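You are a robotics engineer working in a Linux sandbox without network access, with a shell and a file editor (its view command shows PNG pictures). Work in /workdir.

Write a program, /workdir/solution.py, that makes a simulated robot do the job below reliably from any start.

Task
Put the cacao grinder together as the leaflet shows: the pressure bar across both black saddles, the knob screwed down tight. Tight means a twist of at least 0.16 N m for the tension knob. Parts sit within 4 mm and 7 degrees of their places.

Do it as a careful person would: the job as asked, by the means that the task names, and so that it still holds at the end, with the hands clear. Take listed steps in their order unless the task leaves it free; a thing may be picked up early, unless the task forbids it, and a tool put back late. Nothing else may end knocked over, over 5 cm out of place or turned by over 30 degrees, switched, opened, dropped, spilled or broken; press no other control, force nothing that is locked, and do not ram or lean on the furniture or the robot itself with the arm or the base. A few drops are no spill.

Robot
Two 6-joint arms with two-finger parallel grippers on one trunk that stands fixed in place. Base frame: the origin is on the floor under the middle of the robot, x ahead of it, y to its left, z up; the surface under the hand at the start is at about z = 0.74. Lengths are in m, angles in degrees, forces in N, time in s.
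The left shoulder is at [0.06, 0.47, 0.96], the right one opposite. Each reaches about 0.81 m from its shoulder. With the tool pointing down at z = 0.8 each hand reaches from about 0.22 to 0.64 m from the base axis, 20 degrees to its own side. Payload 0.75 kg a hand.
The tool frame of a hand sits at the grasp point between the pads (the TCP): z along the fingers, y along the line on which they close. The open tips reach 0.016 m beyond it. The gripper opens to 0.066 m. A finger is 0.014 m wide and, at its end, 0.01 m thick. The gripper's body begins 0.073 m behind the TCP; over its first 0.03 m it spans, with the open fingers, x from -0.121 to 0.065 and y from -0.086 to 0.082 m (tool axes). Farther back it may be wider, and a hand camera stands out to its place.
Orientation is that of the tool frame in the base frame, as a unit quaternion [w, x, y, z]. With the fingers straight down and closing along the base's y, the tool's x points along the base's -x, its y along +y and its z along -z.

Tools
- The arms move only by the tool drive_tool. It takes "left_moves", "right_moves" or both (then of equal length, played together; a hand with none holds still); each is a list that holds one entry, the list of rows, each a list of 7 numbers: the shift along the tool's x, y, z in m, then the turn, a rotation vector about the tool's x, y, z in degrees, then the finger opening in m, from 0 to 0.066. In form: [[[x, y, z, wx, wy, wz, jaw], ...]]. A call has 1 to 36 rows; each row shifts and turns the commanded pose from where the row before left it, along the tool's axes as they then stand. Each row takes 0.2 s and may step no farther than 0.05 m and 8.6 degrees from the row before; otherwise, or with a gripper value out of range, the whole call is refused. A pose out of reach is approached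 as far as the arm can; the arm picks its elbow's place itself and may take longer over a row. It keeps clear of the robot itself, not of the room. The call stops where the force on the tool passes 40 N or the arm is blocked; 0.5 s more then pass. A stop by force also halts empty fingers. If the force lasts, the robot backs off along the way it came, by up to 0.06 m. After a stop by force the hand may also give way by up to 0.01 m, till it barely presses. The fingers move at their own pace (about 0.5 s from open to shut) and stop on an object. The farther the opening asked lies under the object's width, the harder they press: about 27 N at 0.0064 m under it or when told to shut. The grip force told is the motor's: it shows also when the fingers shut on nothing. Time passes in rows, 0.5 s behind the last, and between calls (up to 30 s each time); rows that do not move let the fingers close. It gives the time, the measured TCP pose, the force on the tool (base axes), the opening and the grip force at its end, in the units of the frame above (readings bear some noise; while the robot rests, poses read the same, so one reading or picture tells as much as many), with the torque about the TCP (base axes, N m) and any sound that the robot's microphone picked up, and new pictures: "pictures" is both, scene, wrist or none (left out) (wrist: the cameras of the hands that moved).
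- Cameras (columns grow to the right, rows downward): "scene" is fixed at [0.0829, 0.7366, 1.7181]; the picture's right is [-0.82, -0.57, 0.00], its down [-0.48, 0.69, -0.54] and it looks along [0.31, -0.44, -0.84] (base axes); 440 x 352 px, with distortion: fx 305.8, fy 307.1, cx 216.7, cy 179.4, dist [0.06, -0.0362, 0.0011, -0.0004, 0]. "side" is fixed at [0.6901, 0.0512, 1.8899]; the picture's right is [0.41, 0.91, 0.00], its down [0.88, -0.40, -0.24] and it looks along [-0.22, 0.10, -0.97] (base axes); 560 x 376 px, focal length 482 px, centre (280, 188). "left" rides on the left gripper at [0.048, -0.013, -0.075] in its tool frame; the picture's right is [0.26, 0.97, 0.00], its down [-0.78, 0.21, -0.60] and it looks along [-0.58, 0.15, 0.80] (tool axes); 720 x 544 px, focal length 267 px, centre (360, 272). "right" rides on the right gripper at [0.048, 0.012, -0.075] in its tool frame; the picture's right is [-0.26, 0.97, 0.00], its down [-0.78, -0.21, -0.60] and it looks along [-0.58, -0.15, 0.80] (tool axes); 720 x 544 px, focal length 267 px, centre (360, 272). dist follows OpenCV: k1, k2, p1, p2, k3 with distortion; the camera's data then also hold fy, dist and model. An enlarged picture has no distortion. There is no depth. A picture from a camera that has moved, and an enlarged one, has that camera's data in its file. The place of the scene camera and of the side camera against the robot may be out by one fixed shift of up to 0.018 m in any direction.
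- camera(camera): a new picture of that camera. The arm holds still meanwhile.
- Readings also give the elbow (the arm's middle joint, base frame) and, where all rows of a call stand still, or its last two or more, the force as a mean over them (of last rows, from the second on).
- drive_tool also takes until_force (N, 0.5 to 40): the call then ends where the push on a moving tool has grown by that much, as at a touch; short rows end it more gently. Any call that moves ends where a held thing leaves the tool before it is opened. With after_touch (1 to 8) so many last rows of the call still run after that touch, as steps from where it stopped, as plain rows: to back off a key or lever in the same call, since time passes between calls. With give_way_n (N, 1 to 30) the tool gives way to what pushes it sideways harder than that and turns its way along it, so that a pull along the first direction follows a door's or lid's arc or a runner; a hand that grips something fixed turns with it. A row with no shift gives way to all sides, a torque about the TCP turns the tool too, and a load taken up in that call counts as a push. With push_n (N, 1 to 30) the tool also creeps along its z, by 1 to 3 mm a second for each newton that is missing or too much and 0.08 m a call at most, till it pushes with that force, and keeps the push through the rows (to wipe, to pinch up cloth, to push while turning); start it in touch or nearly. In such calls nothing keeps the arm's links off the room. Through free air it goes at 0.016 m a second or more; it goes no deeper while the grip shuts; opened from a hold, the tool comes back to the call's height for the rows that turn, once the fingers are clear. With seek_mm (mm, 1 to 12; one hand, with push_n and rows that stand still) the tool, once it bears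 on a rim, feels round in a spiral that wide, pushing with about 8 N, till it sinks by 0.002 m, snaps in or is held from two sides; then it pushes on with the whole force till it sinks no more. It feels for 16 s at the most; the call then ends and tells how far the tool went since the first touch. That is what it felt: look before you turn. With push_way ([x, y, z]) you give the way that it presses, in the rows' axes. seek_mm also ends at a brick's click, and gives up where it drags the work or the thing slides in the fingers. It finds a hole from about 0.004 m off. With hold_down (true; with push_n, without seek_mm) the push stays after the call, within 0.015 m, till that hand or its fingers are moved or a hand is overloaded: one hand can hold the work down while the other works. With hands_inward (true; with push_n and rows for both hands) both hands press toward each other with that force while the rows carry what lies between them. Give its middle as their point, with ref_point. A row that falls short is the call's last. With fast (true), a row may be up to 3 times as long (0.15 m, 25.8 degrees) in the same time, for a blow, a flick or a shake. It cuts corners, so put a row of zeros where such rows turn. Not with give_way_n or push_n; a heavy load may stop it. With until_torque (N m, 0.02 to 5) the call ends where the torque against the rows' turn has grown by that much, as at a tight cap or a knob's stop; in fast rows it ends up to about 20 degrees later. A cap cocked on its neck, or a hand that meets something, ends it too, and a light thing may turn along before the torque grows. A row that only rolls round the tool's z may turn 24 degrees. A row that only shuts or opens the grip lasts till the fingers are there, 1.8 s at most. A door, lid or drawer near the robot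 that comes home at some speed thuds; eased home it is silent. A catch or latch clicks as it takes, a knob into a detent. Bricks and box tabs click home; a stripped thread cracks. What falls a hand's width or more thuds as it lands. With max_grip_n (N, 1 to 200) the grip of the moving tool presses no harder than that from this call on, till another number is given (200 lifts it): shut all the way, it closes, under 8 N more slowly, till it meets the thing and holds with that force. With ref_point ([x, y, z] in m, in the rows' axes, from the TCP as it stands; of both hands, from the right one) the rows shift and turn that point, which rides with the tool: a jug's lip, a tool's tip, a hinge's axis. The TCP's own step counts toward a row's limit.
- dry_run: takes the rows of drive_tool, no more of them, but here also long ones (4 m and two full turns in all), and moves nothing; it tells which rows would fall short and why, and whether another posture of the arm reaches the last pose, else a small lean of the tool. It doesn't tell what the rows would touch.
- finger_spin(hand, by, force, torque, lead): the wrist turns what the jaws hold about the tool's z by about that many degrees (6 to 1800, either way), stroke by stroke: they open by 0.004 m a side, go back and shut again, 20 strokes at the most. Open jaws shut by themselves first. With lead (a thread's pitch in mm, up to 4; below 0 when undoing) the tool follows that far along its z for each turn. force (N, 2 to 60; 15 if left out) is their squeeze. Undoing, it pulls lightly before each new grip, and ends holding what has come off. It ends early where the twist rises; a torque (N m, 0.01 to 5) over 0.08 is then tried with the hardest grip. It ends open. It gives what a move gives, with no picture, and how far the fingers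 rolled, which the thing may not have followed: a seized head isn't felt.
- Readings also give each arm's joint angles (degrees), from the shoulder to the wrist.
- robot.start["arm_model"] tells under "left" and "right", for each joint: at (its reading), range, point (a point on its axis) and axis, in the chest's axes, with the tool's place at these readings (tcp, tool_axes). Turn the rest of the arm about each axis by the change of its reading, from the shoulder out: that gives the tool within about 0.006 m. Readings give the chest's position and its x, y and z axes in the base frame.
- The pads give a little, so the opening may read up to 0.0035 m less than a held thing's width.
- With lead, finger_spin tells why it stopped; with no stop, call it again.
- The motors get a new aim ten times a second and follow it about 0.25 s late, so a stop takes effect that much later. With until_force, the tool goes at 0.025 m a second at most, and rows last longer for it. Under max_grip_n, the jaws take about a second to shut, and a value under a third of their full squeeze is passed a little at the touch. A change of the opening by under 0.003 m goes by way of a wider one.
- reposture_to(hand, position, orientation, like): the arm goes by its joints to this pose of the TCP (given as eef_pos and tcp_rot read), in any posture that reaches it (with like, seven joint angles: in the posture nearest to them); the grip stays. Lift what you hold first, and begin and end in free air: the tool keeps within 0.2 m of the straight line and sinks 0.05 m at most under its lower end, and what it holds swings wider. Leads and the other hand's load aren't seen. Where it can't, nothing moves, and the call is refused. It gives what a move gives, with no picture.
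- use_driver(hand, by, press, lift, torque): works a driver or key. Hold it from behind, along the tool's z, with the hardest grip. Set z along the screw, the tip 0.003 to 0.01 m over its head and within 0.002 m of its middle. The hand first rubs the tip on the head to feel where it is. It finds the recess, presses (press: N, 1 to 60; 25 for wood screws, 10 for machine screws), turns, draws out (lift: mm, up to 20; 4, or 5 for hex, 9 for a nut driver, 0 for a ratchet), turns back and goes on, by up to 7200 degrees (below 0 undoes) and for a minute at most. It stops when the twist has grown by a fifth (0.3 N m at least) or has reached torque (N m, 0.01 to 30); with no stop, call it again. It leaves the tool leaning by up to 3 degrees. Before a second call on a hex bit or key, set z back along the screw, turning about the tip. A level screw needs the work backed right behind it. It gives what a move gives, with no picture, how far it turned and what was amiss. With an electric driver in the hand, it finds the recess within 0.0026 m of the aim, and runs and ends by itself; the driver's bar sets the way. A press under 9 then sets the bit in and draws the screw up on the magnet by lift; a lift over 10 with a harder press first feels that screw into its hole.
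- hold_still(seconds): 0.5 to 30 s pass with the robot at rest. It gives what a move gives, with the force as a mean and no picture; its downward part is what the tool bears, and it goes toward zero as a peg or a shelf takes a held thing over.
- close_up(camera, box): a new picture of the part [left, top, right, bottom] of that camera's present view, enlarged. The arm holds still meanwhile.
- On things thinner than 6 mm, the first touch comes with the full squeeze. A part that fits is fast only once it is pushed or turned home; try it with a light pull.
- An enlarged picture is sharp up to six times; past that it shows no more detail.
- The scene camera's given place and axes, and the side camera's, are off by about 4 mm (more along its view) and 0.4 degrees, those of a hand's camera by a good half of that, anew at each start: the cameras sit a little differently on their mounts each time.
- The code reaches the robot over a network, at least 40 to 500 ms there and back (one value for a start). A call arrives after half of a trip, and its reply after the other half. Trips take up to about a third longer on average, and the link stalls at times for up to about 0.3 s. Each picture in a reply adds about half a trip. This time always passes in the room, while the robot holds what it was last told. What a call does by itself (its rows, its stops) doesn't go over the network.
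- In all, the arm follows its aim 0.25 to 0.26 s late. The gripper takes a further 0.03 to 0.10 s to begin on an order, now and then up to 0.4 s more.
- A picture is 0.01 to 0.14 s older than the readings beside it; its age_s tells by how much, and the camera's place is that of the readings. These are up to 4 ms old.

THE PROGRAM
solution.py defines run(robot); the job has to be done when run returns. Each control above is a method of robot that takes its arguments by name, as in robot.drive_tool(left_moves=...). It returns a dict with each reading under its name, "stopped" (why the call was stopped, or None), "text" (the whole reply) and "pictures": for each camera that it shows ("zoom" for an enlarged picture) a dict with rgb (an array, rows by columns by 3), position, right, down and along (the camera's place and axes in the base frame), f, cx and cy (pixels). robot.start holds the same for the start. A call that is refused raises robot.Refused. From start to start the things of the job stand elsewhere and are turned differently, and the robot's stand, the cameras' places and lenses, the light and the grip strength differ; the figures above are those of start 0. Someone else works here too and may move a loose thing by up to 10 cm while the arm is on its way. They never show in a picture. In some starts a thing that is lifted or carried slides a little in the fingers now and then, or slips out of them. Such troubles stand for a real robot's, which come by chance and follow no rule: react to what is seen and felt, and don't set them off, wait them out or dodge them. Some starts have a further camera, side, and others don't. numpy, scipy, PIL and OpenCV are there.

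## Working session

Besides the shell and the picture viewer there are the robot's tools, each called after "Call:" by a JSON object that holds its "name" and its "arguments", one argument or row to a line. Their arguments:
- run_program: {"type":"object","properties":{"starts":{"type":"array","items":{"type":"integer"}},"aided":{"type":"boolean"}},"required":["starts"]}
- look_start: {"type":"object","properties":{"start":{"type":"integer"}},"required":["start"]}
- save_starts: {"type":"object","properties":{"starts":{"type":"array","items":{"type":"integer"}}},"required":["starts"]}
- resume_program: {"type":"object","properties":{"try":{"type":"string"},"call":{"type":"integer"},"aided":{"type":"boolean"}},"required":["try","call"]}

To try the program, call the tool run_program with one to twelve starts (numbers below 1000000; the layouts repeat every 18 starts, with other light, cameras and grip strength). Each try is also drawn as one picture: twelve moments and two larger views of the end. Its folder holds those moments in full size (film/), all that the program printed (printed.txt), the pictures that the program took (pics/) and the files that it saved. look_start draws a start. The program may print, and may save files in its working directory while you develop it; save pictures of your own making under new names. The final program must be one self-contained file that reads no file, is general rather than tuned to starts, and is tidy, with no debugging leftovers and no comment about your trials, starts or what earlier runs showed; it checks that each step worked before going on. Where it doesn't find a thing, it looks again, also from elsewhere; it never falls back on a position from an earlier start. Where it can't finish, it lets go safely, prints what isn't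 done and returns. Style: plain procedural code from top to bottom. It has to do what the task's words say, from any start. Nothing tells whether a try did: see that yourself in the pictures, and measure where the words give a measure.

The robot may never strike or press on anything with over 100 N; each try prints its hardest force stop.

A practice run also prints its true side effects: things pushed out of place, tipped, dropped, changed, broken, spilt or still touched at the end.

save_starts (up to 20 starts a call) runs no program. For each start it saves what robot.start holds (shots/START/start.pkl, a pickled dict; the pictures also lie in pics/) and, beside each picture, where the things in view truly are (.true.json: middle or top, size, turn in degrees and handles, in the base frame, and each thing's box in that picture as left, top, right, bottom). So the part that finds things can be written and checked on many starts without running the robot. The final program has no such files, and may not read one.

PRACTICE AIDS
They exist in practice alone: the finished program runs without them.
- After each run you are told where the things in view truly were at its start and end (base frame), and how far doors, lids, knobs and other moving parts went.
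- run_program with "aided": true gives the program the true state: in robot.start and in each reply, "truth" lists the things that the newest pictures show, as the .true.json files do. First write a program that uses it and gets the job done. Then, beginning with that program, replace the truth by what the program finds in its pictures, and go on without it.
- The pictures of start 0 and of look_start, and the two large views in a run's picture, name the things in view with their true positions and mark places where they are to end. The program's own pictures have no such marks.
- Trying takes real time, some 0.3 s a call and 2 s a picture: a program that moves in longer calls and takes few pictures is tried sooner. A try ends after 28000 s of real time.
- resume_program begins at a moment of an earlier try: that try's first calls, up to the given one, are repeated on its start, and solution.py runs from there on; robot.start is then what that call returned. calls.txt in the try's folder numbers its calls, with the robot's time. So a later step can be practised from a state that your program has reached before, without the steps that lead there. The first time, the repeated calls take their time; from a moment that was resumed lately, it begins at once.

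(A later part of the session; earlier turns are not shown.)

```bash
cd /workdir; cat src/p0_head.py src/p1_shape.py src/p2_parts.py
```

```text
"""Puts the cacao grinder together, steering by the hand cameras and shape models of the parts."""
import functools
import itertools

import cv2
import numpy as np
from scipy.spatial import ConvexHull
from scipy.spatial.transform import Rotation

cv2.setNumThreads(1)
MM = 0.001
UP = np.array([0.0, 0.0, 1.0])
inv = np.linalg.inv
norm = np.linalg.norm


# ---------------------------------------------------------------- poses

def rot(x=0.0, y=0.0, z=0.0):
    """Rotation matrix of a rotation vector in degrees."""
    return cv2.Rodrigues(np.radians([x, y, z]))[0]


def rotvec(R):
    return Rotation.from_matrix(R[:3, :3]).as_rotvec(degrees=True)


def frame(R=None, p=(0, 0, 0)):
    T = np.eye(4)
    if R is not None:
        T[:3, :3] = R
    T[:3, 3] = p
    return T


def shift(x=0.0, y=0.0, z=0.0):
    return frame(p=(x, y, z))


def turn(x=0.0, y=0.0, z=0.0):
    return frame(rot(x, y, z))


def carry(T, points):
    return np.asarray(points) @ T[:3, :3].T + T[:3, 3]


def unit(v):
    return v / np.maximum(norm(v, axis=-1, keepdims=True), 1e-12)


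def gap(A, B):
    """Distance and angle between two poses."""
    return norm(A[:3, 3] - B[:3, 3]), norm(rotvec(A[:3, :3].T @ B[:3, :3]))


def swing(a, b):
    """The shortest rotation that takes direction a to direction b."""
    axis = np.cross(a, b)
    if norm(axis) < 1e-9 and np.dot(a, b) < 0:
        axis = np.cross(a, [0.3, 0.5, 0.8])
    return rot(*unit(axis) * np.degrees(np.arctan2(norm(np.cross(a, b)), np.dot(a, b))))


# ---------------------------------------------------------------- shape models (lengths given in mm)
# An edge sample is a row: point, tangent, the normals of its two faces, bevel radius, smooth flag, length.

def edge_samples(a, b, n1, n2, bevel=0.0, smooth=False, spacing=1.5 * MM):
    a, b = np.asarray(a, float), np.asarray(b, float)
    length = norm(b - a)
    count = max(1, round((length - 2 * bevel) / spacing))
    along = bevel + (np.arange(count) + 0.5) / count * (length - 2 * bevel)
    rest = np.r_[unit(b - a), n1, n2, bevel, smooth, length / count]
    return np.hstack([a + np.outer(along, unit(b - a)), np.tile(rest, (count, 1))])


def hull(corners, bevel=0.0, smooth=False):
    """A convex solid through these corners; a smooth one shows only its outline."""
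    corners = np.array(corners, float) * MM
    shape = ConvexHull(corners)
    planes, edges = shape.equations, []
    for i, others in enumerate(shape.neighbors):
        for j in others:
            if j > i and planes[i, :3] @ planes[j, :3] < (0.999999 if smooth else 0.99):
                a, b = corners[np.intersect1d(shape.simplices[i], shape.simplices[j])]
                edges.append(edge_samples(a, b, planes[i, :3], planes[j, :3], bevel * MM, smooth))
    planes = planes[np.unique(planes.round(7) + 0.0, axis=0, return_index=True)[1]]
    return {"planes": planes, "radius": None, "hole": None, "edges": np.vstack(edges), "corners": corners}


def block(xs, ys, zs, bevel=0.0):
    return hull(list(itertools.product(xs, ys, zs)), bevel)


def circle_edges(radius, z, facing, outward=1, bevel=0.0):
    """The rim where a flat face that looks along facing * z meets a round wall."""
    count = int(np.clip(2 * np.pi * radius / 1.0, 36, 240))
    angle = np.arange(count) * 2 * np.pi / count
    radial = np.stack([np.cos(angle), np.sin(angle), 0 * angle], 1)
    rest = np.tile([0, 0, facing, bevel * MM, 0, 2 * np.pi * radius * MM / count], (count, 1))
    return np.hstack([(radial * radius + UP * z) * MM, np.cross(UP, radial), outward * radial, rest])


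def rod(radius, z0, z1, bevel=0.0):
    """A round solid along z."""
    radial = [np.array([np.cos(a), np.sin(a), 0]) for a in np.radians(np.arange(0, 360, 6))]
    half = rot(z=3)
    edges = [circle_edges(radius, z0, -1, bevel=bevel), circle_edges(radius, z1, 1, bevel=bevel)]
    edges += [edge_samples((r * radius + UP * (z0 + bevel)) * MM, (r * radius + UP * (z1 - bevel)) * MM,
                           half @ r, half.T @ r, smooth=True) for r in radial]
    corners = np.array([r * radius + UP * z for r in radial[::3] for z in (z0, z1)]) * MM
    return {"planes": np.array([[0, 0, -1, z0 * MM], [0, 0, 1, -z1 * MM]]), "radius": radius * MM,
            "hole": None, "edges": np.vstack(edges), "corners": corners}


def star(radius, wave, lobes, z0, z1, bevel):
    """A solid along z with a wavy outline."""
    angle = np.radians(np.arange(0, 360, 3))
    ring = (radius + wave * np.cos(lobes * angle))[:, None] * np.stack([np.cos(angle), np.sin(angle), 0 * angle], 1)
    sides = np.roll(ring, -1, 0) - ring
    outward = unit(np.cross(sides, UP))
    edges = []
    for i, point in enumerate(ring):
        edges.append(edge_samples((point + UP * (z0 + bevel)) * MM, (point + UP * (z1 - bevel)) * MM,
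                                  outward[i - 1], outward[i], smooth=True))
        for z, facing in ((z0, -UP), (z1, UP)):
            edges.append([np.r_[(point + sides[i] / 2 + UP * z) * MM, unit(sides[i]), outward[i], facing,
                                bevel * MM, 0, norm(sides[i]) * MM]])
    corners = np.vstack([ring[::4] + UP * z0, ring[::4] + UP * z1]) * MM
    return {**rod(radius - wave, z0, z1), "edges": np.vstack(edges), "corners": corners}


def pierced(solid, hole, *mouths):
    """The solid with a hole along z. The hole, and its chamfered mouth, are given as the solids that fill them."""
    rims = np.vstack([filler["edges"] for filler in (hole, *mouths)])
    rims = rims[np.abs(rims[:, 5]) < 0.5]
    rims[:, [6, 7, 9, 10]] *= -1
    walls = hole["planes"][np.abs(hole["planes"][:, 2]) < 0.5]
    return {**solid, "hole": {"planes": walls, "radius": hole["radius"]}, "edges": np.vstack([solid["edges"], rims])}


def depth_inside(solid, points):
    """How deep the points lie in the solid; negative outside."""
    depth = np.full(len(points), np.inf)
    if len(solid["planes"]):
        depth = -(points @ solid["planes"][:, :3].T + solid["planes"][:, 3]).max(1)
    if solid["radius"]:
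        depth = np.minimum(depth, solid["radius"] - np.hypot(points[:, 0], points[:, 1]))
    if solid.get("hole"):
        depth = np.minimum(depth, -depth_inside(solid["hole"], points))
    return depth


def model(*solids, creases=()):
    """Joins solids, dropping the edges that lie buried or in a seam; creases are further edges to look for."""
    edges = list(creases)
    for solid in solids:
        own = solid["edges"]
        keep = np.ones(len(own), bool)
        for other in solids:
            if other is not solid:
                for n1, n2 in ((own[:, 6:9], own[:, 9:12]), (own[:, 9:12], own[:, 6:9])):
                    keep &= depth_inside(other, own[:, :3] + 0.2 * MM * n1 - 0.1 * MM * n2) < 0
        edges.append(own[keep])
    corners = np.vstack([solid["corners"] for solid in solids])
    corners = corners[ConvexHull(corners).vertices]
    middle = (corners.min(0) + corners.max(0)) / 2
    return {"solids": solids, "edges": np.vstack(edges), "corners": corners, "middle": middle,
            "reach": norm(corners - middle, axis=1).max()}


def ray_span(solid, eye, rays):
    """Where the rays eye + t * ray enter and leave a convex solid."""
    enter, leave = np.full(len(rays), -np.inf), np.full(len(rays), np.inf)
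    if len(solid["planes"]):
        slope = solid["planes"][:, :3] @ rays.T + 1e-15
        t = -(solid["planes"][:, :3] @ eye + solid["planes"][:, 3])[:, None] / slope
        enter, leave = np.where(slope < 0, t, -np.inf).max(0), np.where(slope > 0, t, np.inf).min(0)
    if solid["radius"]:
        a, b = (rays[:, :2] ** 2).sum(1) + 1e-15, rays[:, :2] @ eye[:2]
        root = b * b - a * (eye[:2] @ eye[:2] - solid["radius"] ** 2)
        half = np.sqrt(np.maximum(root, 0))
        enter = np.maximum(enter, np.where(root > 0, (-b - half) / a, np.inf))
        leave = np.minimum(leave, (-b + half) / a)
    return enter, leave


def first_hit(shape, T, eye, rays):
    """The t at which each ray eye + t * ray first meets the placed shape; infinite if it misses."""
    eye, rays = carry(inv(T), eye), rays @ T[:3, :3]
    hit = np.full(len(rays), np.inf)
    offset = shape["middle"] - eye
    near = np.flatnonzero(offset @ offset - (unit(rays) @ offset) ** 2 < shape["reach"] ** 2)
    for solid in shape["solids"] if len(near) else ():
        enter, leave = ray_span(solid, eye, rays[near])
        if solid["hole"]:
            hole_in, hole_out = ray_span(solid["hole"], eye, rays[near])
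            enter = np.where((hole_in <= enter) & (hole_out > enter), hole_out, enter)
        hit[near] = np.minimum(hit[near], np.where((enter < leave) & (leave > 0), enter, np.inf))
    return hit


# ---------------------------------------------------------------- the parts and the hand
# In the grinder's frame x runs along the runners' axles, the front looks along -y and z = 0 is its foot.

def square(half, z0, z1, bevel=0.0):
    return block((-half, half), (-half, half), (z0, z1), bevel)


def base_shape():
    angle = np.radians(np.arange(0, 360, 9))
    outline = np.stack([np.cos(angle), np.sin(angle)], 1)
    outline /= norm(outline, 3.7, axis=1, keepdims=True)
    body = hull([(*point * half, z) for half, z in ((99.9, 4.7), (98.3, 45), (96.8, 60.2), (89, 67.5))
                 for point in outline], smooth=True)
    return model(body, rod(72, 67.5, 72), *SHAFT["solids"])


def cradle_shape():
    solids = [pierced(block((-22.75, 22.75), (-12.9, 12.9), (40.6, 59), 0.35), square(7.46, 40.6, 59))]
    for s in (1, -1):
        solids.append(pierced(block((-7.9, 7.9), (s * 12.9, s * 86), (47, 58.9), 0.35),
                              block((-2.95, 2.95), (s * 43.86, s * 81.55), (47, 58.9))))
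        for xs in ((s * 23.6, s * 32.45), (s * 68.9, s * 77.6)):
            foot = ((33.94, 0), (33.94, 8.75), (16.97, 15.8))
            prong = ((4.54, 15.8), (16.97, 15.8), (11.95, 41), (6.38, 41), (4.54, 37.8))
            solids.append(hull([(x, k * y, z) for x in xs for k in (1, -1) for y, z in foot], 0.35))
            solids += [hull([(x, k * y, z) for x in xs for y, z in prong], 0.35) for k in (1, -1)]
        solids += [block((s * 32.45, s * 68.9), (k * 28.4, k * 33.94), (0, 8.4), 0.35) for k in (1, -1)]
    return model(*solids)


def finger(side, opening, grown=0.0):
    """The two solids of a finger in the tool frame, the opening in mm."""
    layers = (((-1.6, 8.4), (0, 1.8), 16.4 + grown), ((-19.9, 18.4), (5.2, 25.4), -34.6), ((-26, 30), (6, 29), -47),
              ((-28, 30), (7, 29), -57), ((-23, 21), (8, 29), -73))
    return [hull([(x + i * grown, side * (opening / 2 + y + j * grown), z) for xs, ys, z in part
                  for i, x in zip((-1, 1), xs) for j, y in zip((-1, 1), ys)]) for part in (layers[:2], layers[1:])]


SHAFT = model(rod(8.8, 72, 122.8), square(5.9, 122.8, 164.5), square(4.4, 164.5, 166.5), rod(3.85, 166.5, 206.3),
              rod(2.95, 206.3, 208))
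SHAPES = {
    "base": base_shape(),
    "drum": model(pierced(rod(95, 0, 71.6), rod(93.3, 0, 71.6)), pierced(rod(93.3, 0, 13.2), rod(9.3, 0, 13.2)),
                  pierced(rod(15.75, 13.2, 48.8), rod(9.3, 13.2, 48.8)), pierced(rod(15.15, 48.8, 50), rod(9.3, 48.8, 50))),
    "ring": model(pierced(rod(16, 0, 8), rod(9, 1, 7), rod(9.9, 0, 8))),
    "cradle": cradle_shape(),
    "runner": model(rod(26, -16.3, 16.3, 2), rod(4, -26.5, 26.5, 0.8)),
    "saddle": model(block((-26.6, 26.6), (-7.9, 7.9), (26.5, 38), 0.8),
                    *[block((s * 18.65, s * 26.65), (-4, 4), (0, 26.5), 0.6) for s in (1, -1)]),
    "scraper": model(block((-21, 21), (-6.8, 6.8), (62.1, 78), 1.2), block((-18.2, 18.2), (-2, 2), (0, 62.1), 0.5)),
    "bar": model(pierced(hull([(x, k * y, z) for x in (-68, 68) for k in (1, -1) for y, z in ((10.25, 0), (11, 0.75), (11, 9.25), (10.25, 10))]),
                         square(6.3, 1.3, 8.7), square(7.6, 0, 10))),
    "seat": model(pierced(rod(13, 0, 8), rod(4.4, 0.8, 7.2), rod(5.2, 0, 8))),
    "spring": model(pierced(rod(9.2, 0, 20, 1), rod(6.8, 0, 20))),
    "knob": model(star(17.8, 1.75, 5, 12.5, 25, 1.7), rod(9.9, 0, 12.5)),
    "board": model(block((-420, 420), (-180, 180), (-14, 0), 1.5)),
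    "holder": model(block((-25, 25), (-38.5, 38.5), (0, 40))),
    "rest": model(block((-70, 70), (-24, 24), (0, 9))),
}
HAND_BODY = [block((-30, 20), (-84, 82), (-103, -74)), block((40, 64), (-24, 24), (-92, -68)),
             block((-119, -78), (-23, 23), (-130, -95)), block((-78, -30), (-18, 18), (-125, -103)),
             block((-42, 28), (-30, 30), (-230, -103))]
```

```bash
cd /workdir; cat src/p3_fit.py src/p4_arm.py
```

```text
# ---------------------------------------------------------------- fitting shapes to pictures
# A view holds a picture and its camera's pose. A scene is a list of (shape, pose).

def make_view(picture, pose=None):
    if pose is None:
        pose = frame(np.stack([picture["right"], picture["down"], picture["along"]], 1), picture["position"])
        pose[:3, :3] = Rotation.from_matrix(pose[:3, :3]).as_matrix()
    return {"rgb": picture["rgb"], "pose": pose, "f": picture["f"], "blurred": {},
            "centre": np.array([picture["cx"], picture["cy"]]) - 0.5}


def project(view, points):
    local = carry(inv(view["pose"]), points)
    return local[..., :2] / np.maximum(local[..., 2:], 1e-3) * view["f"] + view["centre"]


def pixel_rays(view, pixels):
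    flat = (np.asarray(pixels, float) - view["centre"]) / view["f"]
    return np.concatenate([flat, np.ones(flat.shape[:-1] + (1,))], -1) @ view["pose"][:3, :3].T


def in_picture(view, pixels, margin=3):
    height, width = view["rgb"].shape[:2]
    return ((pixels >= margin) & (pixels < [width - margin, height - margin])).all(-1)


def blurred(view, sigma):
    """The logarithm of the picture, so that an edge counts the same in light and shade."""
    if sigma not in view["blurred"]:
        view["blurred"][sigma] = cv2.GaussianBlur(np.log(view["rgb"].astype(np.float32) + 14), (0, 0), sigma)
    return view["blurred"][sigma]


def sample(image, pixels):
    pixels = pixels.astype(np.float32)
    return cv2.remap(image, pixels[..., 0], pixels[..., 1], cv2.INTER_LINEAR, borderMode=cv2.BORDER_REPLICATE)


def in_the_way(scene, eye, points):
    """The placed shapes that come near enough to the lines of sight to hide some of the points."""
    if not len(scene) or not len(points):
        return []
    target = (points.min(0) + points.max(0)) / 2 - eye
    middles = np.array([T[:3, :3] @ shape["middle"] + T[:3, 3] for shape, T in scene]) - eye
    along = np.clip(middles @ target / (target @ target), 0, 1)
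    room = norm(middles - along[:, None] * target, axis=1) - norm(np.ptp(points, axis=0)) / 2
    return [(shape, T) for (shape, T), free in zip(scene, room) if free < shape["reach"]]


def seen_edges(view, scene, blockers=(), most=400):
    """The scene's edge samples that the view shows: points, tangents, outward ways, and which are outlines."""
    eye, rows = view["pose"][:3, 3], []
    for shape, T in scene:
        edges = shape["edges"]
        sight = unit(carry(inv(T), eye) - edges[:, :3])
        front1, front2 = (sight * edges[:, 6:9]).sum(1) > 0, (sight * edges[:, 9:12]).sum(1) > 0
        keep = (front1 != front2) | (front1 & front2 & (edges[:, 13] == 0))
        keep &= in_picture(view, project(view, carry(T, edges[:, :3])), 5)
        edges, sight, outline = edges[keep], sight[keep], (front1 != front2)[keep]
        n1, n2, bevel = edges[:, 6:9], edges[:, 9:12], edges[:, 12:13]
        across = np.cross(edges[:, 3:6], sight)
        weight = norm(across, axis=1) * edges[:, 14]
        across = unit(across) * np.sign((across * (n1 + n2)).sum(1))[:, None]
        outward = np.where(outline[:, None], across, unit(n1 + n2))
        points = edges[:, :3] + bevel * (outward - (n1 + n2) / (1 + (n1 * n2).sum(1))[:, None])
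        rows.append(np.column_stack([carry(T, points), edges[:, 3:6] @ T[:3, :3].T, outward @ T[:3, :3].T, outline,
                                     weight / norm(carry(T, points) - eye, axis=1) * shape.get("weight", 1),
                                     carry(T, edges[:, :3] + 0.3 * MM * unit(n1 + n2))]))
    rows = np.vstack(rows)
    for limit, things in ((3 * most, list(scene) + list(blockers)), (most, ())):
        if len(rows) > limit:
            total = np.cumsum(rows[:, 10])
            rows = rows[np.unique(np.searchsorted(total, (np.arange(limit) + 0.5) / limit * total[-1]))]
            rows[:, 10] = 1
        for shape, T in in_the_way(things, eye, rows[:, 11:]):
            rows = rows[first_hit(shape, T, eye, rows[:, 11:] - eye) > 1]
    return rows[:, :3], rows[:, 3:6], rows[:, 6:9], rows[:, 9] > 0


def image_normals(view, points, tangents):
    pixels = project(view, points)
    along = unit(project(view, points + 1e-4 * tangents) - pixels)
    return pixels, np.stack([-along[:, 1], along[:, 0]], 1)


def find_edges(view, pixels, normals, reach):
    """The three clearest edges within reach pixels of each point along its normal: offsets and strengths.

    An edge counts only if one of its sides is smooth, which rules out the speckles of stone."""
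    stride = 1 if reach < 12 else 2 if reach < 30 else 4
    image = blurred(view, 0.8 * stride)
    steps = np.arange(-int(reach / stride) - 9, int(reach / stride) + 10) * stride
    line = pixels[:, None] + steps[:, None] * normals[:, None]
    along = np.stack([normals[:, 1], -normals[:, 0]], 1)[:, None] * (1.5 + stride)
    strips = np.stack([sample(image, line + k * along) for k in (-1, 0, 1)])
    slopes = strips[:, :, 2:] - strips[:, :, :-2]
    mean = slopes.mean(0)
    strength = np.sqrt((mean ** 2).mean(2)) - 0.7 * np.sqrt(((slopes - mean) ** 2).mean((0, 3)))
    unrest = cv2.blur(np.sqrt((slopes ** 2).mean((0, 3))), (5, 1))
    left, mid, right = strength[:, 7:-9], strength[:, 8:-8], strength[:, 9:-7]
    peak = np.maximum(mid - 0.9 * np.minimum(unrest[:, 2:-14], unrest[:, 14:-2]), 0)
    peak *= (mid >= left) & (mid > right) & in_picture(view, line[:, 9:-9], 1)
    offsets = steps[9:-9] + stride * np.clip(0.5 * (left - right) / np.minimum(left - 2 * mid + right, -1e-9), -1, 1)
    best = np.argsort(-peak, 1)[:, :3]
    peak = np.take_along_axis(peak, best, 1)
    return np.take_along_axis(offsets, best, 1), peak ** 2 / (peak ** 2 + 0.055 ** 2)


def nudge(step, pivot):
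    """The motion for a small step (shift, then rotation vector in radians) about the pivot."""
    R = rot(*np.degrees(step[3:]))
    return frame(R, pivot + step[:3] - R @ pivot)


def spread(shifts, turns, axes=np.eye(3)):
    """The information matrix of a pose that is known to so many mm and degrees along the given axes."""
    info = np.zeros((6, 6))
    info[:3, :3] = axes @ np.diag(np.broadcast_to(np.array(shifts) * MM, 3) ** -2.0) @ axes.T
    info[3:, 3:] = axes @ np.diag(np.broadcast_to(np.radians(turns), 3) ** -2.0) @ axes.T
    return info


def edge_slopes(view, points, normals, pivot):
    """How each point moves along its image normal with a small step of the scene about the pivot."""
    R, eye = view["pose"][:3, :3], view["pose"][:3, 3]
    local = (points - eye) @ R
    pull = np.column_stack([normals, -(normals * local[:, :2]).sum(1) / local[:, 2]]) * (view["f"] / local[:, 2:]) @ R.T
    return np.hstack([pull, np.cross(points - pivot, pull)])


def fit(views, scene, prior, reach, blockers=(), start=None, pivot=None, most=400):
    """Moves the scene as one body until its edges lie on the pictures' edges.

    reach is how far off (m) an edge may be at first. Gives the motion, the share of edges found and the
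    information matrix of the result about the pivot."""
    motion = np.eye(4) if start is None else start
    pivot = carry(scene[0][1], scene[0][0]["middle"]) if pivot is None else pivot
    pixel = min(norm(pivot - view["pose"][:3, 3]) / view["f"] for view in views)
    reach, share, info = max(reach / pixel, 4.0), 0.0, prior
    while True:
        found = []
        for view in views:
            placed = [(shape, motion @ T) for shape, T in scene]
            points, tangents, _, _ = seen_edges(view, placed, list(blockers) + view.get("blockers", []), most)
            if len(points) >= 8:
                pixels, normals = image_normals(view, points, tangents)
                offsets, strengths = find_edges(view, pixels, normals, reach)
                targets = (pixels * normals).sum(1)[:, None] + offsets
                found.append((view, carry(inv(motion), points), normals, targets, strengths))
        if not found:
            return motion, 0.0, prior
        for width in np.maximum(reach * np.array([0.5, 0.4, 0.3, 0.22, 0.16]), 0.9):
            centre = carry(motion, pivot)
            info = prior.copy()
            pull = -prior @ np.r_[centre - pivot, np.radians(rotvec(motion))]
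            support = []
            for view, points, normals, targets, strengths in found:
                points = carry(motion, points)
                miss = targets - (project(view, points) * normals).sum(1)[:, None]
                weights = strengths * np.exp(-0.5 * (miss / width) ** 2)
                weights *= 0.12 / width ** 2 / (weights.sum(1, keepdims=True) + 0.3)
                slopes = edge_slopes(view, points, normals, centre)
                info += slopes.T @ (slopes * weights.sum(1, keepdims=True))
                pull += slopes.T @ (weights * miss).sum(1)
                support.append((strengths * np.exp(-0.5 * (miss / max(1.3, 0.25 * MM / pixel)) ** 2)).max(1))
            motion = nudge(np.linalg.solve(info, pull), centre) @ motion
            share = np.concatenate(support).mean()
        if reach <= 4:
            return motion, share, info
        reach = max(reach * 0.42, 4.0)


def edge_maps(view, scale):
    """For eight directions, how clearly the shrunken picture has an edge across that direction."""
    if ("maps", scale) not in view["blurred"]:
        small = cv2.resize(blurred(view, 0.8), None, fx=1 / scale, fy=1 / scale, interpolation=cv2.INTER_AREA)
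        gx, gy = cv2.Sobel(small, -1, 1, 0) / 4, cv2.Sobel(small, -1, 0, 1) / 4
        xx, xy, yy = (cv2.GaussianBlur(product.mean(2), (0, 0), 0.8) for product in (gx * gx, gx * gy, gy * gy))
        total, angles = xx + yy, np.arange(8) * np.pi / 4
        maps = [((xx - yy) * np.cos(a) + 2 * xy * np.sin(a)) / (total + 0.08 ** 2) for a in angles]
        maps = np.maximum(np.array(maps, np.float32), 0) ** 2
        view["blurred"]["maps", scale] = np.pad(maps, ((0, 0), (60, 62), (60, 62)), constant_values=0.1)
    return view["blurred"]["maps", scale]


def slide_search(view, scene, reach, blockers=(), count=1):
    """Slides the scene's edges over the picture by up to reach (m). Gives the best (score, motion) pairs."""
    points, tangents, _, _ = seen_edges(view, scene, list(blockers) + view.get("blockers", []), 250)
    if len(points) < 8:
        return []
    pixels, normals = image_normals(view, points, tangents)
    middle = points.mean(0)
    depth = carry(inv(view["pose"]), middle)[2]
    scale = int(np.clip(np.ptp(pixels, axis=0).max() / 70, 1, 6))
    span = int(min(reach / depth * view["f"] / scale + 1, 60))
    maps = edge_maps(view, scale)[:, 60 - span:, 60 - span:]
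    cells = np.round((pixels + 0.5) / scale - 0.5).astype(int)
    ways = np.round(np.arctan2(normals[:, 1], normals[:, 0]) / (np.pi / 8)).astype(int) % 8
    score = np.zeros((2 * span + 1, 2 * span + 1), np.float32)
    for way, (x, y) in zip(ways.tolist(), cells.tolist()):
        score += maps[way, y:y + 2 * span + 1, x:x + 2 * span + 1]
    score /= len(cells)
    ys, xs = np.nonzero(score >= cv2.dilate(score, np.ones((5, 5))))
    results = []
    for i in np.argsort(-score[ys, xs])[:count]:
        slide = np.array([xs[i] - span, ys[i] - span, 0]) * scale * depth / view["f"]
        results.append((score[ys[i], xs[i]], frame(p=view["pose"][:3, :3] @ slide)))
    return results


# ---------------------------------------------------------------- the arms
# An arm's "errors" are what its readings don't tell: six joint offsets, six gives under gravity, and the shift and
# turn of its foot and of its camera's mount. "eye" is the camera's nominal pose in the tool frame.

SHOULDER = np.array([0.06, 0.47, 0.96])
UPPER_ARM, FOREARM, HAND = np.array([0.05958, 0.0, 0.30005]), 0.3, 0.19977
LOWEST = np.array([-170, -100, 20, -170, 10, -172])
HIGHEST = np.array([170, 69, 172, 170, 119, 172])
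FRICTION, FRICTION_GROWTH = np.array([0.25, 0.7, 0.45, 0.25, 0.28, 0.36]), np.array([0, 0.06, 0, 0, 0, 0])
SAG, SCATTER = np.array([0, 0.18, 0.1, 0.5, 0.3, 0]), np.array([0.04, 0.1, 0.12, 0.1, 0.12, 0.1])
LOAD_SAG, SHOULDER_LIFT = np.array([0, 0.16, 0.14, 0.5, 0.25, 0.3]), 10.4
MASS_CENTRES = np.array([(0.02, 0, 0.2, 1), (0.1, 0, 0, 1), (0.25, 0, 0, 1), (0.045, 0, 0, 1), (-0.012, 0, -0.11, 1),
                         (0, 0, 0.02, 1)])
DOWN = np.diag([-1.0, 1.0, -1.0])
OPEN = 0.066
USUAL_ERRORS = np.r_[np.zeros(6), 0, -0.01, 0.1, 0.3, 0, -0.2, np.zeros(12)]
ERROR_SPREADS = np.r_[1, 1, 1, 3, 2, 2, 0.01, 0.06, 0.1, 0.3, 0.3, 0.3, [5 * MM] * 3, 0.007, 0.007, 0.001,
                      [0.4 * MM] * 3, [0.006] * 3]


def chain(side, q):
    """The frames of the six joints, each turning about its own z, y, y, x, y, x; the tool's frame comes last."""
    steps = (frame(rot(z=-side * q[0]), SHOULDER * [1, side, 1]), turn(y=q[1]), frame(rot(y=q[2] - 90), UPPER_ARM),
             turn(x=-side * q[3]), frame(rot(y=q[4]), (FOREARM, 0, 0)), turn(x=-side * q[5]),
             frame(rot(y=90), (HAND, 0, 0)))
    return list(itertools.accumulate(steps, np.matmul))


def joint_axes(side, frames):
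    return np.array([T[:3, k] * (1 if k == 1 else -side) for T, k in zip(frames, (2, 1, 1, 0, 1, 0))])


def jacobian(side, q, point):
    """How the point (m) and the tool's turn (degrees) change with each degree of each joint."""
    frames = chain(side, q)[:6]
    axes = joint_axes(side, frames)
    return np.hstack([np.radians(np.cross(axes, point - np.array(frames)[:, :3, 3])), axes]).T


def gravity_torque(arm, q):
    frames = np.array(chain(arm["side"], q))
    links, masses = np.array([1, 2, 3, 4, 6, 6]), np.array([0.8, 0.32, 0.41, 0.12, 0.62, arm["load"]])
    centres = np.einsum("mij,mj->mi", frames[links, :3], MASS_CENTRES)
    levers = centres[:, None] - frames[:6, :3, 3]
    axes = joint_axes(arm["side"], frames)
    return -9.81 * masses @ ((axes[:, 0] * levers[..., 1] - axes[:, 1] * levers[..., 0]) * (np.arange(6) <= links[:, None]))


def foot(arm):
    return nudge(arm["errors"][12:18], SHOULDER * [1, arm["side"], 1])


def tool_pose(arm, q=None, torque=None):
    """Where the tool truly is at these readings."""
    q = arm["q"] if q is None else q
    torque = gravity_torque(arm, q) if torque is None else torque
    return foot(arm) @ chain(arm["side"], q + arm["errors"][:6] + arm["errors"][6:12] * torque)[-1]


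def camera_mount(arm):
    return arm["eye"] @ nudge(arm["errors"][18:], np.zeros(3))


def solve(side, poses):
    """The true joint angles, elbow up, for each tool pose; not a number where it is out of reach."""
    R = poses[..., :3, :3]
    x, y, z = np.moveaxis(poses[..., :3, 3] - HAND * R[..., 2] - SHOULDER * [1, side, 1], -1, 0)
    heading, out, upper = np.arctan2(y, x), np.hypot(x, y), norm(UPPER_ARM)
    cosine = (upper ** 2 + out ** 2 + z ** 2 - FOREARM ** 2) / (2 * upper * np.hypot(out, z))
    rise = np.arctan2(z, out) + np.arccos(np.where(np.abs(cosine) < 1, cosine, np.nan))
    dip = -np.arctan2(z - upper * np.sin(rise), out - upper * np.cos(rise))
    along = np.stack([np.cos(heading) * np.cos(dip), np.sin(heading) * np.cos(dip), -np.sin(dip)], -1)
    across = np.stack([-np.sin(heading), np.cos(heading), 0 * heading], -1)
    M = np.stack([along, across, np.cross(along, across)], -2) @ R
    shoulder = np.arctan2(UPPER_ARM[2], UPPER_ARM[0]) - rise
    return np.degrees(np.stack([-side * heading, shoulder, dip + np.pi / 2 - shoulder,
                                -side * np.arctan2(M[..., 1, 2], -M[..., 2, 2]), np.arccos(M[..., 0, 2].clip(-1, 1)),
                                -side * np.arctan2(M[..., 0, 1], -M[..., 0, 0])], -1))


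def within_limits(q):
    bracket_at_forearm = (np.abs(q[..., 5]) > 120) & (q[..., 4] > 104)
    return ((q > LOWEST) & (q < HIGHEST)).all(-1) & ~bracket_at_forearm


def rough_joints(arm, poses):
    """The readings for each tool pose, leaving out the give."""
    return solve(arm["side"], inv(foot(arm)) @ poses) - arm["errors"][:6]


def joints_for(arm, T):
    """The readings at which the tool truly is at T, or None."""
    q = rough_joints(arm, T)
    return None if np.isnan(q).any() else q - arm["errors"][6:12] * gravity_torque(arm, q)


def read_pose(arm, reply):
    w, x, y, z = reply[arm["hand"] + "_tcp_rot"]
    return frame(Rotation.from_quat([x, y, z, w]).as_matrix(), reply[arm["hand"] + "_eef_pos"])


def take_readings(arm, reply):
    """Keeps the opening and the joint angles, sharpened by the pose reading."""
    q = np.delete(np.array(reply[arm["hand"] + "_joint angles"], float), 2)
    read, reckoned = read_pose(arm, reply), chain(arm["side"], q)[-1]
    miss = np.r_[read[:3, 3] - reckoned[:3, 3], rotvec(read @ inv(reckoned))]
    weight = np.repeat([1 / (0.1 * MM), 1 / 0.04], 3)
    slopes = np.vstack([jacobian(arm["side"], q, read[:3, 3]) * weight[:, None], np.eye(6) / 0.035])
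    arm["q"] = q + np.linalg.lstsq(slopes, np.r_[miss * weight, np.zeros(6)], rcond=None)[0]
    arm["opening"] = reply[arm["hand"] + "_gripper_width"]


def make_arm(robot, hand):
    arm = {"robot": robot, "hand": hand, "side": 1 if hand == "left" else -1, "errors": USUAL_ERRORS, "load": 0.0,
           "jaw": OPEN, "held": None, "way": np.zeros(6), "habit": np.zeros((3, 6)),
           "lens": make_view(robot.start["pictures"][hand])}
    take_readings(arm, robot.start)
    arm["eye"] = inv(read_pose(arm, robot.start)) @ arm["lens"]["pose"]
    arm["aim"], arm["command"] = arm["q"], read_pose(arm, robot.start)
    return arm


def send(arm, aims, pace=1.0, rest=0, **options):
    """Runs the motors' aim through these joint angles. Tells whether it got through without a stop."""
    poses, last = [], arm["aim"]
    for aim in aims:
        count = 1
        while True:
            steps = [chain(arm["side"], q)[-1] for q in np.linspace(last, aim, count + 1)]
            longest = max(max(np.array(gap(a, b)) / [0.045, 8.0]) for a, b in zip(steps, steps[1:])) / pace
            if longest <= 1:
                break
            count = max(count + 1, int(count * longest))
        poses, last = poses + steps[1:], aim
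    poses += [poses[-1] if poses else arm["command"]] * rest
    moves = [inv(a) @ b for a, b in zip([arm["command"]] + poses, poses)]
    rows = [[float(x) for x in (*move[:3, 3], *rotvec(move), arm["jaw"])] for move in moves]
    arm["aim"], arm["command"] = last, poses[-1]
    for first in range(0, len(rows), 36):
        arm["reply"] = arm["robot"].drive_tool(**{arm["hand"] + "_moves": [rows[first:first + 36]]}, **options)
        take_readings(arm, arm["reply"])
        if arm["reply"]["stopped"]:
            arm["stop"] = arm["reply"]["stopped"]
            sync(arm, arm["q"])
            return False
    return True


def sync(arm, q):
    """Goes to these joint angles by an absolute order, after which the robot's commanded pose is known exactly."""
    T = chain(arm["side"], q + lead(arm, q, 0))[-1]
    x, y, z, w = Rotation.from_matrix(T[:3, :3]).as_quat().tolist()
    try:
        arm["reply"] = arm["robot"].reposture_to(hand=arm["hand"], position=T[:3, 3].tolist(), orientation=[w, x, y, z],
                                                 like=np.insert(q, 2, 0).tolist())
        take_readings(arm, arm["reply"])
        arm["aim"], arm["command"] = q + lead(arm, q, 0), T
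    except arm["robot"].Refused:
        arm["aim"], arm["command"] = arm["q"], chain(arm["side"], arm["q"])[-1]
    arm["way"] = np.zeros(6)


def lead(arm, q, way):
    """How far the motors' aim must lie from q for each joint to get there, moving this way (0: at rest)."""
    torque = gravity_torque(arm, q)
    sag = SAG * torque + (LOAD_SAG * (torque - gravity_torque({**arm, "load": 0.0}, q)) if arm["load"] > 0.05 else 0)
    habit = arm["habit"][1] + np.where(way > 0, way * arm["habit"][2], -way * arm["habit"][0])
    return way * (FRICTION + FRICTION_GROWTH * np.abs(torque)) - sag + habit


def overloaded(arm, q):
    """Whether the shoulder can only hold or lower the arm here, but not raise it."""
    return gravity_torque(arm, q)[1] > SHOULDER_LIFT


def learn(arm, before):
    """Improves the lead by how far the joints that have just moved freely came to rest from their aim."""
    moved = (arm["q"] - before) * arm["way"] > 0.2
    surprise = np.clip(arm["aim"] - arm["q"] - lead(arm, arm["q"], arm["way"]), -0.6, 0.6) * moved
    arm["habit"] = arm["habit"] + surprise * np.array([0.3 * (arm["way"] < 0), [0.3] * 6, 0.3 * (arm["way"] > 0)])


def follow(arm, path, pace=1.0, rest=0, free=True, **options):
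    """Moves the joints through these readings, leading each by its friction."""
    aims, before, last = [], arm["q"], arm["q"]
    for q in path:
        arm["way"] = np.where(np.abs(q - last) > 0.05, np.sign(q - last), 0)
        aims.append(q + lead(arm, q, arm["way"]))
        before, last = last, q
    through = send(arm, aims, pace, rest, **options)
    if through and free:
        learn(arm, before)
    return through


def offset(arm, T, point):
    """The shift of this point of the tool, and the turn, that would take the tool to T."""
    now = tool_pose(arm)
    return np.r_[carry(T, point) - carry(now, point), rotvec(T @ inv(now))]


def correct(arm, miss, point, tolerance):
    """Makes up for the miss in one go, with the joints that do it most surely; the others stay stuck in their friction."""
    slopes = jacobian(arm["side"], arm["q"], carry(tool_pose(arm), point)) / tolerance[:, None]
    best, heavy = (np.inf, np.zeros(6)), overloaded(arm, arm["q"])
    for used in itertools.product((0, 1), repeat=6):
        step = np.linalg.solve((slopes * used).T @ (slopes * used) + np.eye(6), (slopes * used).T @ (miss / tolerance))
        turning_back = np.sign(step) != arm["way"]
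        scatter = used * SCATTER * (1 + 0.7 * turning_back)
        cost = norm(miss / tolerance - slopes @ step) ** 2 + norm(slopes * scatter) ** 2
        if any(used) and not (heavy and step[1] < 0) and cost < best[0]:
            best = cost, step
    step = best[1]
    way = np.sign(step.round(6))
    fresh = arm["q"] + step + lead(arm, arm["q"], way * 0.9)
    aim = np.where((way == arm["way"]) & (way != 0), arm["aim"] + step, fresh)
    arm["way"] = way
    return send(arm, np.linspace(arm["aim"], aim, 3)[1:])


def settle(arm, T, point, within=0.5 * MM, height=1.5 * MM, tries=6, yaw=0.7):
    """Corrects by the readings until this point of the tool is where T puts it. Gives the distance left."""
    tolerance = np.array([within, within, height, 1.0, 1.0, yaw]) * 0.5
    for _ in range(tries):
        if norm(offset(arm, T, point) / tolerance) < 2.2 or not correct(arm, offset(arm, T, point), point, tolerance):
            break
    return norm(offset(arm, T, point)[:2])
```

```bash
cd /workdir; cat src/p5_calib.py; sed -n 1,200p src/p6_find.py
```

```text
# ---------------------------------------------------------------- looking, and calibrating the arms by what they see
# A thing is a dict with its name, shape and pose. A sighting is a thing's pose in a view's camera frame.

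TABLE, BOARD_TOP = 0.740, 0.754


@functools.cache
def fingers(opening, grown):
    return model(*finger(1, opening, grown), *finger(-1, opening, grown))


def place_view(view):
    """Sets the pose of a hand camera's view from its arm's calibration."""
    view["tool"] = tool_pose(view["arm"], view["q"], view["torque"])
    view["pose"] = view["tool"] @ camera_mount(view["arm"])
    view["blockers"] = [(fingers(round(view["opening"] / MM), 1.0), view["tool"])]
    return view


def hand_view(arm, picture):
    return place_view({**make_view(picture), "arm": arm, "q": arm["q"], "opening": arm["opening"],
                       "torque": gravity_torque(arm, arm["q"])})


def find_fingers(arm, views):
    """Corrects the camera's place in the hand by where the dark fingers stand in these pictures of one zoom."""
    shape = fingers(round(views[0]["opening"] / MM, 1), 0.0)
    tips = {**shape, "edges": shape["edges"][shape["edges"][:, 2] > -0.03]}
    bright = {**views[0], "rgb": np.sort([view["rgb"] for view in views], axis=0)[-2], "pose": arm["eye"],
              "blockers": [], "blurred": {}}
    start = slide_search(bright, [(tips, np.eye(4))], 6 * MM)[0][1]
    motion, share, _ = fit([bright], [(tips, np.eye(4))], spread(4, 0.1), 3 * MM, start=start, pivot=np.zeros(3))
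    if share > 0.5:
        arm["eye"] = shift(*-motion[:3, 3]) @ arm["eye"]


def middle(thing):
    return carry(thing["pose"], thing["shape"]["middle"])


def placed(things):
    return [(thing["shape"], thing["pose"]) for thing in things]


def both_axes(R):
    return np.kron(np.eye(2), R[:3, :3])


def leverage(T, point):
    """How a small step of the frame T, along its own axes, shifts and turns a point that rides with it."""
    slopes = both_axes(T)
    slopes[:3, 3:] = np.cross(T[:3, :3].T, point - T[:3, 3]).T
    return slopes


def sighting(view, thing, others, reach):
    """Finds the thing in the view, up to reach (m) from where it is expected; None if it doesn't show well."""
    scene, blockers = placed([thing]), placed(other for other in others if other is not thing)
    if len(seen_edges(view, scene, blockers + view["blockers"], 100)[0]) < 40:
        return None
    prior, starts = spread(2 * reach / MM, 0.6 + 0.08 * reach / MM), [np.eye(4)]
    if reach > 8 * MM:
        turns = [nudge(np.r_[0, 0, 0, 0, 0, angle], middle(thing)) for angle in np.array([-1.5, 0, 1.5]) * reach]
        starts = [slide @ T for T in turns
                  for _, slide in slide_search(view, [(thing["shape"], T @ thing["pose"])], reach, blockers)]
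    motion, share, info = max((fit([view], scene, prior, min(reach, 12 * MM), blockers, start, most=250)
                               for start in starts), key=lambda result: result[1], default=(None, 0, None))
    if share < 0.45:
        return None
    axes = both_axes(view["pose"])
    blur = inv(info - prior + spread(300, 60)) + inv(spread(0.25, 0.08))
    return {"view": view, "thing": thing, "seen": inv(view["pose"]) @ motion @ thing["pose"], "share": share,
            "weight": np.linalg.cholesky(axes.T @ inv(blur) @ axes).T}


def calibrate(arms, things, sightings):
    """Adjusts the arms' errors and the poses of the things, which stand upright on the board, to fit the sightings."""
    cuts = np.cumsum([0] + [24] * len(arms) + [6] * len(things))
    columns = {id(owner): np.arange(a, b) for owner, a, b in zip(arms + things, cuts, cuts[1:])}
    radians = np.repeat([1, np.pi / 180], 3)[:, None]
    for softness in (30, 30, 15, 8, 5, 3, 3, 3):
        info, pull = np.zeros((cuts[-1], cuts[-1])), np.zeros(cuts[-1])
        for arm in arms:
            own = columns[id(arm)]
            info[own, own] = ERROR_SPREADS ** -2
            pull[own] = info[own, own] * (USUAL_ERRORS - arm["errors"])
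        for thing in things:
            own, T = columns[id(thing)], thing["pose"]
            info[own, own] = np.diag(spread((300, 300, 0.5), (0.1, 0.1, 30)))
            pull[own] = info[own, own] * np.r_[0, 0, BOARD_TOP - T[2, 3], np.cross(T[:3, 2], UP)]
        for seen in sightings:
            view, thing = place_view(seen["view"]), seen["thing"]
            arm, T = view["arm"], view["pose"] @ seen["seen"]
            centre = carry(T, thing["shape"]["middle"])
            joints = jacobian(arm["side"], view["q"] + arm["errors"][:6], centre) * radians
            stand, mount = leverage(frame(p=SHOULDER * [1, arm["side"], 1]), centre), leverage(view["pose"], centre)
            slopes = np.zeros((6, cuts[-1]))
            slopes[:, columns[id(arm)]] = np.hstack([joints, joints * view["torque"], stand, mount])
            slopes[:, columns[id(thing)]] = -np.eye(6)
            weight = seen["weight"] @ both_axes(view["pose"]).T
            miss = weight @ np.r_[middle(thing) - centre, np.radians(rotvec(thing["pose"] @ inv(T)))]
            seen["miss"] = norm(miss)
            trust = 1 / (1 + (seen["miss"] / softness) ** 2)
            info += trust * (weight @ slopes).T @ weight @ slopes
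            pull += trust * (weight @ slopes).T @ miss
        step = np.linalg.solve(info, pull)
        for arm in arms:
            arm["errors"] = arm["errors"] + step[columns[id(arm)]]
        for thing in things:
            thing["pose"] = nudge(step[columns[id(thing)]], middle(thing)) @ thing["pose"]
    return inv(info)


# ---------------------------------------------------------------- finding the things

CELL = 3 * MM
GRID = np.stack(np.meshgrid(np.arange(0.2, 0.85, CELL), np.arange(-0.5, 0.95, CELL), indexing="ij"), -1)
TONES = np.float32([[1 / 3, -0.5, 1], [1 / 3, 1, 0], [1 / 3, -0.5, -1]])
# The ways in which each kind of thing can lie: its tilt (a rotation vector), and after how many degrees about
# the vertical it looks the same again.
RESTS = {
    "ring": [((0, 0, 0), 1), ((40, 0, 0), 360)],
    "seat": [((0, 0, 0), 1), ((40, 0, 0), 360)],
    "spring": [((0, 0, 0), 1), ((90, 0, 0), 180)],
    "knob": [((0, 0, 0), 72), ((180, 0, 0), 72), ((60, 0, 0), 360)],
    "runner": [((0, 90, 0), 180), ((25, 0, 0), 360)],
    "saddle": [((0, 0, 0), 180), ((180, 0, 0), 180), ((90, 0, 0), 360), ((0, 18, 0), 360), ((0, 90, 0), 360)],
    "scraper": [((85, 0, 0), 360), ((0, 0, 0), 180), ((180, 0, 0), 180), ((0, 88, 0), 360), ((97, 0, 0), 360)],
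    "bar": [((0, 0, 0), 180), ((90, 0, 0), 180)],
    "cradle": [((0, 0, 0), 180)], "drum": [((0, 0, 0), 1)], "base": [((0, 0, 0), 90)],
    "holder": [((0, 0, 0), 180)], "rest": [((0, 0, 0), 180)],
}


def make_thing(name, pose):
    return {"name": name, "shape": SHAPES[name], "pose": pose}


def named(things, *names):
    return [thing for thing in things if thing["name"] in names]


def forget_pictures(views, keep=6):
    """Frees the working copies of the pictures when they pile up."""
    if sum(bool(view["blurred"]) for view in views) > keep:
        for view in views:
            view["blurred"].clear()


def surface_at(board, points):
    local = carry(inv(board["pose"]), points)
    return np.where((np.abs(local[..., :2]) < board["shape"]["corners"].max(0)[:2]).all(-1), BOARD_TOP, TABLE)


def resting(shape, R, spot, surface):
    """The pose in which the shape, turned by R, lies on the surface with its middle over the spot."""
    centre = R @ shape["middle"]
    return frame(R, (spot[0] - centre[0], spot[1] - centre[1], surface - (shape["corners"] @ R[2]).min()))


def upright(T, height):
    return frame(swing(T[:3, 2], UP) @ T[:3, :3], (*T[:2, 3], height))


def shows(view, points, things=()):
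    """Which points lie in the picture with nothing known in front of them."""
    flat, eye = points.reshape(-1, 3), view["pose"][:3, 3]
    good = in_picture(view, project(view, flat)) & ((flat - eye) @ view["pose"][:3, 2] > 0.02)
    for shape, T in in_the_way(view["blockers"] + placed(things), eye, flat[good]):
        good[good] = first_hit(shape, T, eye, flat[good] - eye) > 1
    return good.reshape(points.shape[:-1])


def tones(view, pixels):
    """Brightness, greenness and warmth at these pixels; the table has (0, 0, 0) and the board a greenness of 1."""
    return (sample(blurred(view, 0.8), pixels) @ TONES - view["arm"]["grey"]) / view["arm"]["vivid"]


def from_above(view, height, things=()):
    """The picture's tones laid out at this height, and where they are valid."""
    points = np.dstack([GRID, np.broadcast_to(height, GRID.shape[:2])])
    sight = view["pose"][:3, 3] - points
    valid = (unit(sight)[..., 2] > 0.5) & (norm(sight, axis=-1) < 0.6)
    valid[valid] = shows(view, points[valid], things)
    return tones(view, project(view, points)), cv2.erode(np.uint8(valid), np.ones((3, 3))) > 0


def smooth(image, sigma):
    return cv2.GaussianBlur(np.float32(image), (0, 0), sigma / CELL)


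def mean_from_above(views, height, things=()):
    """The views' average tones from above, and how many views went into it."""
    total, count = 0, 0
    for view in views:
        image, valid = from_above(view, height, things)
        total, count = total + image * valid[..., None], count + valid
    return total / np.maximum(count, 1)[..., None], count


def balance_colours(arm, views):
    """Keeps how the two big surfaces, the grey table and the green board, look to this arm's camera."""
    arm["grey"], arm["vivid"] = 0, 1
    seen = np.vstack([image[valid & (GRID[..., 0] > 0.3)] for image, valid in (from_above(view, TABLE) for view in views)])
    green = seen[:, 1] > np.mean(np.percentile(seen[:, 1], [25, 92]))
    arm["grey"] = np.median(seen[~green], axis=0)
    arm["vivid"] = np.r_[1, [np.median(seen[green, 1]) - arm["grey"][1]] * 2]


def rough_spots(views):
    """Where the base, the drum and the cradle about are, told by their colours."""
    image, count = mean_from_above(views, BOARD_TOP + 0.05)
    light, green, warm = np.moveaxis(image, -1, 0)
    near = smooth(green > 0.5, 0.08) > 0.15
    ways = np.radians(np.arange(0, 360, 15))
    around = [np.roll(smooth(light, 0.006), (round(0.088 / CELL * np.cos(a)), round(0.088 / CELL * np.sin(a))), (0, 1))
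              for a in ways]
    spots = {}
    for name, score in (("cradle", smooth(-warm, 0.03)), ("base", np.percentile(around, 25, axis=0) - smooth(light, 0.025)),
                        ("drum", smooth(np.minimum(-light, 0.5) - 0.5 * np.abs(green), 0.04))):
        free = near & (GRID[..., 0] > 0.36) & (count > 0)
        for spot in spots.values():
            free &= norm(GRID - spot, axis=-1) > 0.15
        spots[name] = GRID[free][score[free].argmax()]
    return spots


def find_board(views, things):
    image, count = mean_from_above(views, BOARD_TOP, things)
    green = cv2.morphologyEx(np.uint8(image[..., 1] > 0.5), cv2.MORPH_OPEN, np.ones((4, 4)))
    for thing in things:
        green |= norm(GRID - thing["pose"][:2, 3], axis=-1) < 0.04
    _, labels, stats, _ = cv2.connectedComponentsWithStats(cv2.morphologyEx(green, cv2.MORPH_CLOSE, np.ones((15, 15))))
    (x, y), sides, angle = cv2.minAreaRect(np.float32(GRID[labels == 1 + stats[1:, 4].argmax()]))
    board = make_thing("board", frame(rot(z=angle + 90 * (sides[0] < sides[1])), (x, y, BOARD_TOP)))
    board["pose"] = fit(views, placed([board]), spread((20, 20, 0.01), (0.001, 0.001, 3)), 0.012, placed(things))[0] @ board["pose"]
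    return board


def map_big_things(arms, wide, sharp):
    """Finds the base, the drum, the cradle and the board, and calibrates the arms on them."""
    things = []
    for name, spot in rough_spots(wide).items():
        poses = [frame(rot(z=yaw), (*spot, BOARD_TOP)) for yaw in np.arange(0, RESTS[name][0][1], 10)]
        views = clear_views(wide, np.r_[spot, BOARD_TOP + 0.05], 0.07, [], 4)
        things.append(make_thing(name, max(poses, key=lambda T: sum(
            score for view in views for score, _ in slide_search(view, [(SHAPES[name], T)], 0.07)))))
    for reach, views in ((0.07, wide), (0.03, wide), (0.008, wide), (0.006, sharp), (0.003, sharp)):
        if len(things) == 3 and views is sharp:
            things.append(find_board(wide, things))
        sightings = []
        for view in views:
            sightings += filter(None, (sighting(view, thing, things, reach) for thing in things))
            view["blurred"].clear()
        calibrate(arms, things, sightings)
        for view in wide + sharp:
            place_view(view)
    for thing in things:
        thing["pose"] = upright(thing["pose"], BOARD_TOP)
    return things, sightings


def stand_out(views, board, things):
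    """How clearly each place on the table differs from the bare surface in all the views that show it."""
    height = surface_at(board, np.dstack([GRID, GRID[..., 0]]))
    total, count = 0.3 * np.log(0.1), 0.3
    for view in views:
        image, valid = from_above(view, height + 2 * MM, things + [board])
        for surface in (height == TABLE, height == BOARD_TOP):
            usual = np.median(image[surface & valid], axis=0) if (surface & valid).sum() > 300 else None
            valid &= ~surface | (usual is not None)
            image[surface] -= 0 if usual is None else usual
        bare = valid * np.exp(-norm(image / [0.6, 0.4, 0.6], axis=-1) ** 2)
        image -= smooth(image * bare[..., None], 0.025) / (smooth(bare, 0.025)[..., None] + 0.02)
        fine = image[..., 0] - smooth(image[..., 0], 0.004)
        odd = np.hypot(norm(image / [1.2, 1.2, 2.5], axis=-1), np.sqrt(smooth(fine ** 2 * valid, 0.003)) / 0.3)
        total, count = total + valid * np.log(np.minimum(odd, 1) + 0.05), count + valid
    return np.exp(total / count), height


def clear_views(views, point, radius, things, count):
    """The sharpest views, from different places, in which the surroundings of the point are not hidden."""
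    around = point + radius * np.array([(0, 0, 0), (1, 0, 0), (-1, 0, 0), (0, 1, 0), (0, -1, 0), (0, 0, 0.7)])
    worth = []
    for view in views:
        sight = view["pose"][:3, 3] - point
        sharpness = min(view["f"] / norm(sight), 5000) ** 0.5
        worth.append(shows(view, around, things).mean() ** 2 * sharpness * np.clip(unit(sight)[2] + 0.2, 0, 1))
    chosen = []
    for i in np.argsort(worth)[::-1]:
        if worth[i] > 0.3 * max(worth) and all(gap(views[i]["pose"], other["pose"])[0] > 0.02 for other in chosen):
            chosen.append(views[i])
    return chosen[:count]


def look_of(thing, views, others):
    """The middle tones of what the views show where the thing should be, and how much its brightness changes in 1.2 mm."""
    found = [np.zeros((1, 4))]
    for view in views:
        outline, eye = project(view, carry(thing["pose"], thing["shape"]["corners"])), view["pose"][:3, 3]
        pixels = np.stack(np.meshgrid(*np.linspace(outline.min(0), outline.max(0), 24).T), -1).reshape(-1, 2)
        rays = pixel_rays(view, pixels)
        depth = first_hit(thing["shape"], thing["pose"], eye, rays)
        on = np.flatnonzero(depth < 9)
        on = on[shows(view, eye + rays[on] * depth[on, None], others)]
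        steps = np.array([(0, 0), (1, 0), (0, 1), (-1, 0), (0, -1)]) * 1.2 * MM * view["f"] / norm(middle(thing) - eye)
        seen = tones(view, pixels + steps[:, None])[:, on]
        found.append(np.column_stack([seen[0], np.abs(seen[1:] - seen[0])[..., 0].mean(0)]))
    return np.median(np.vstack(found), axis=0)
```

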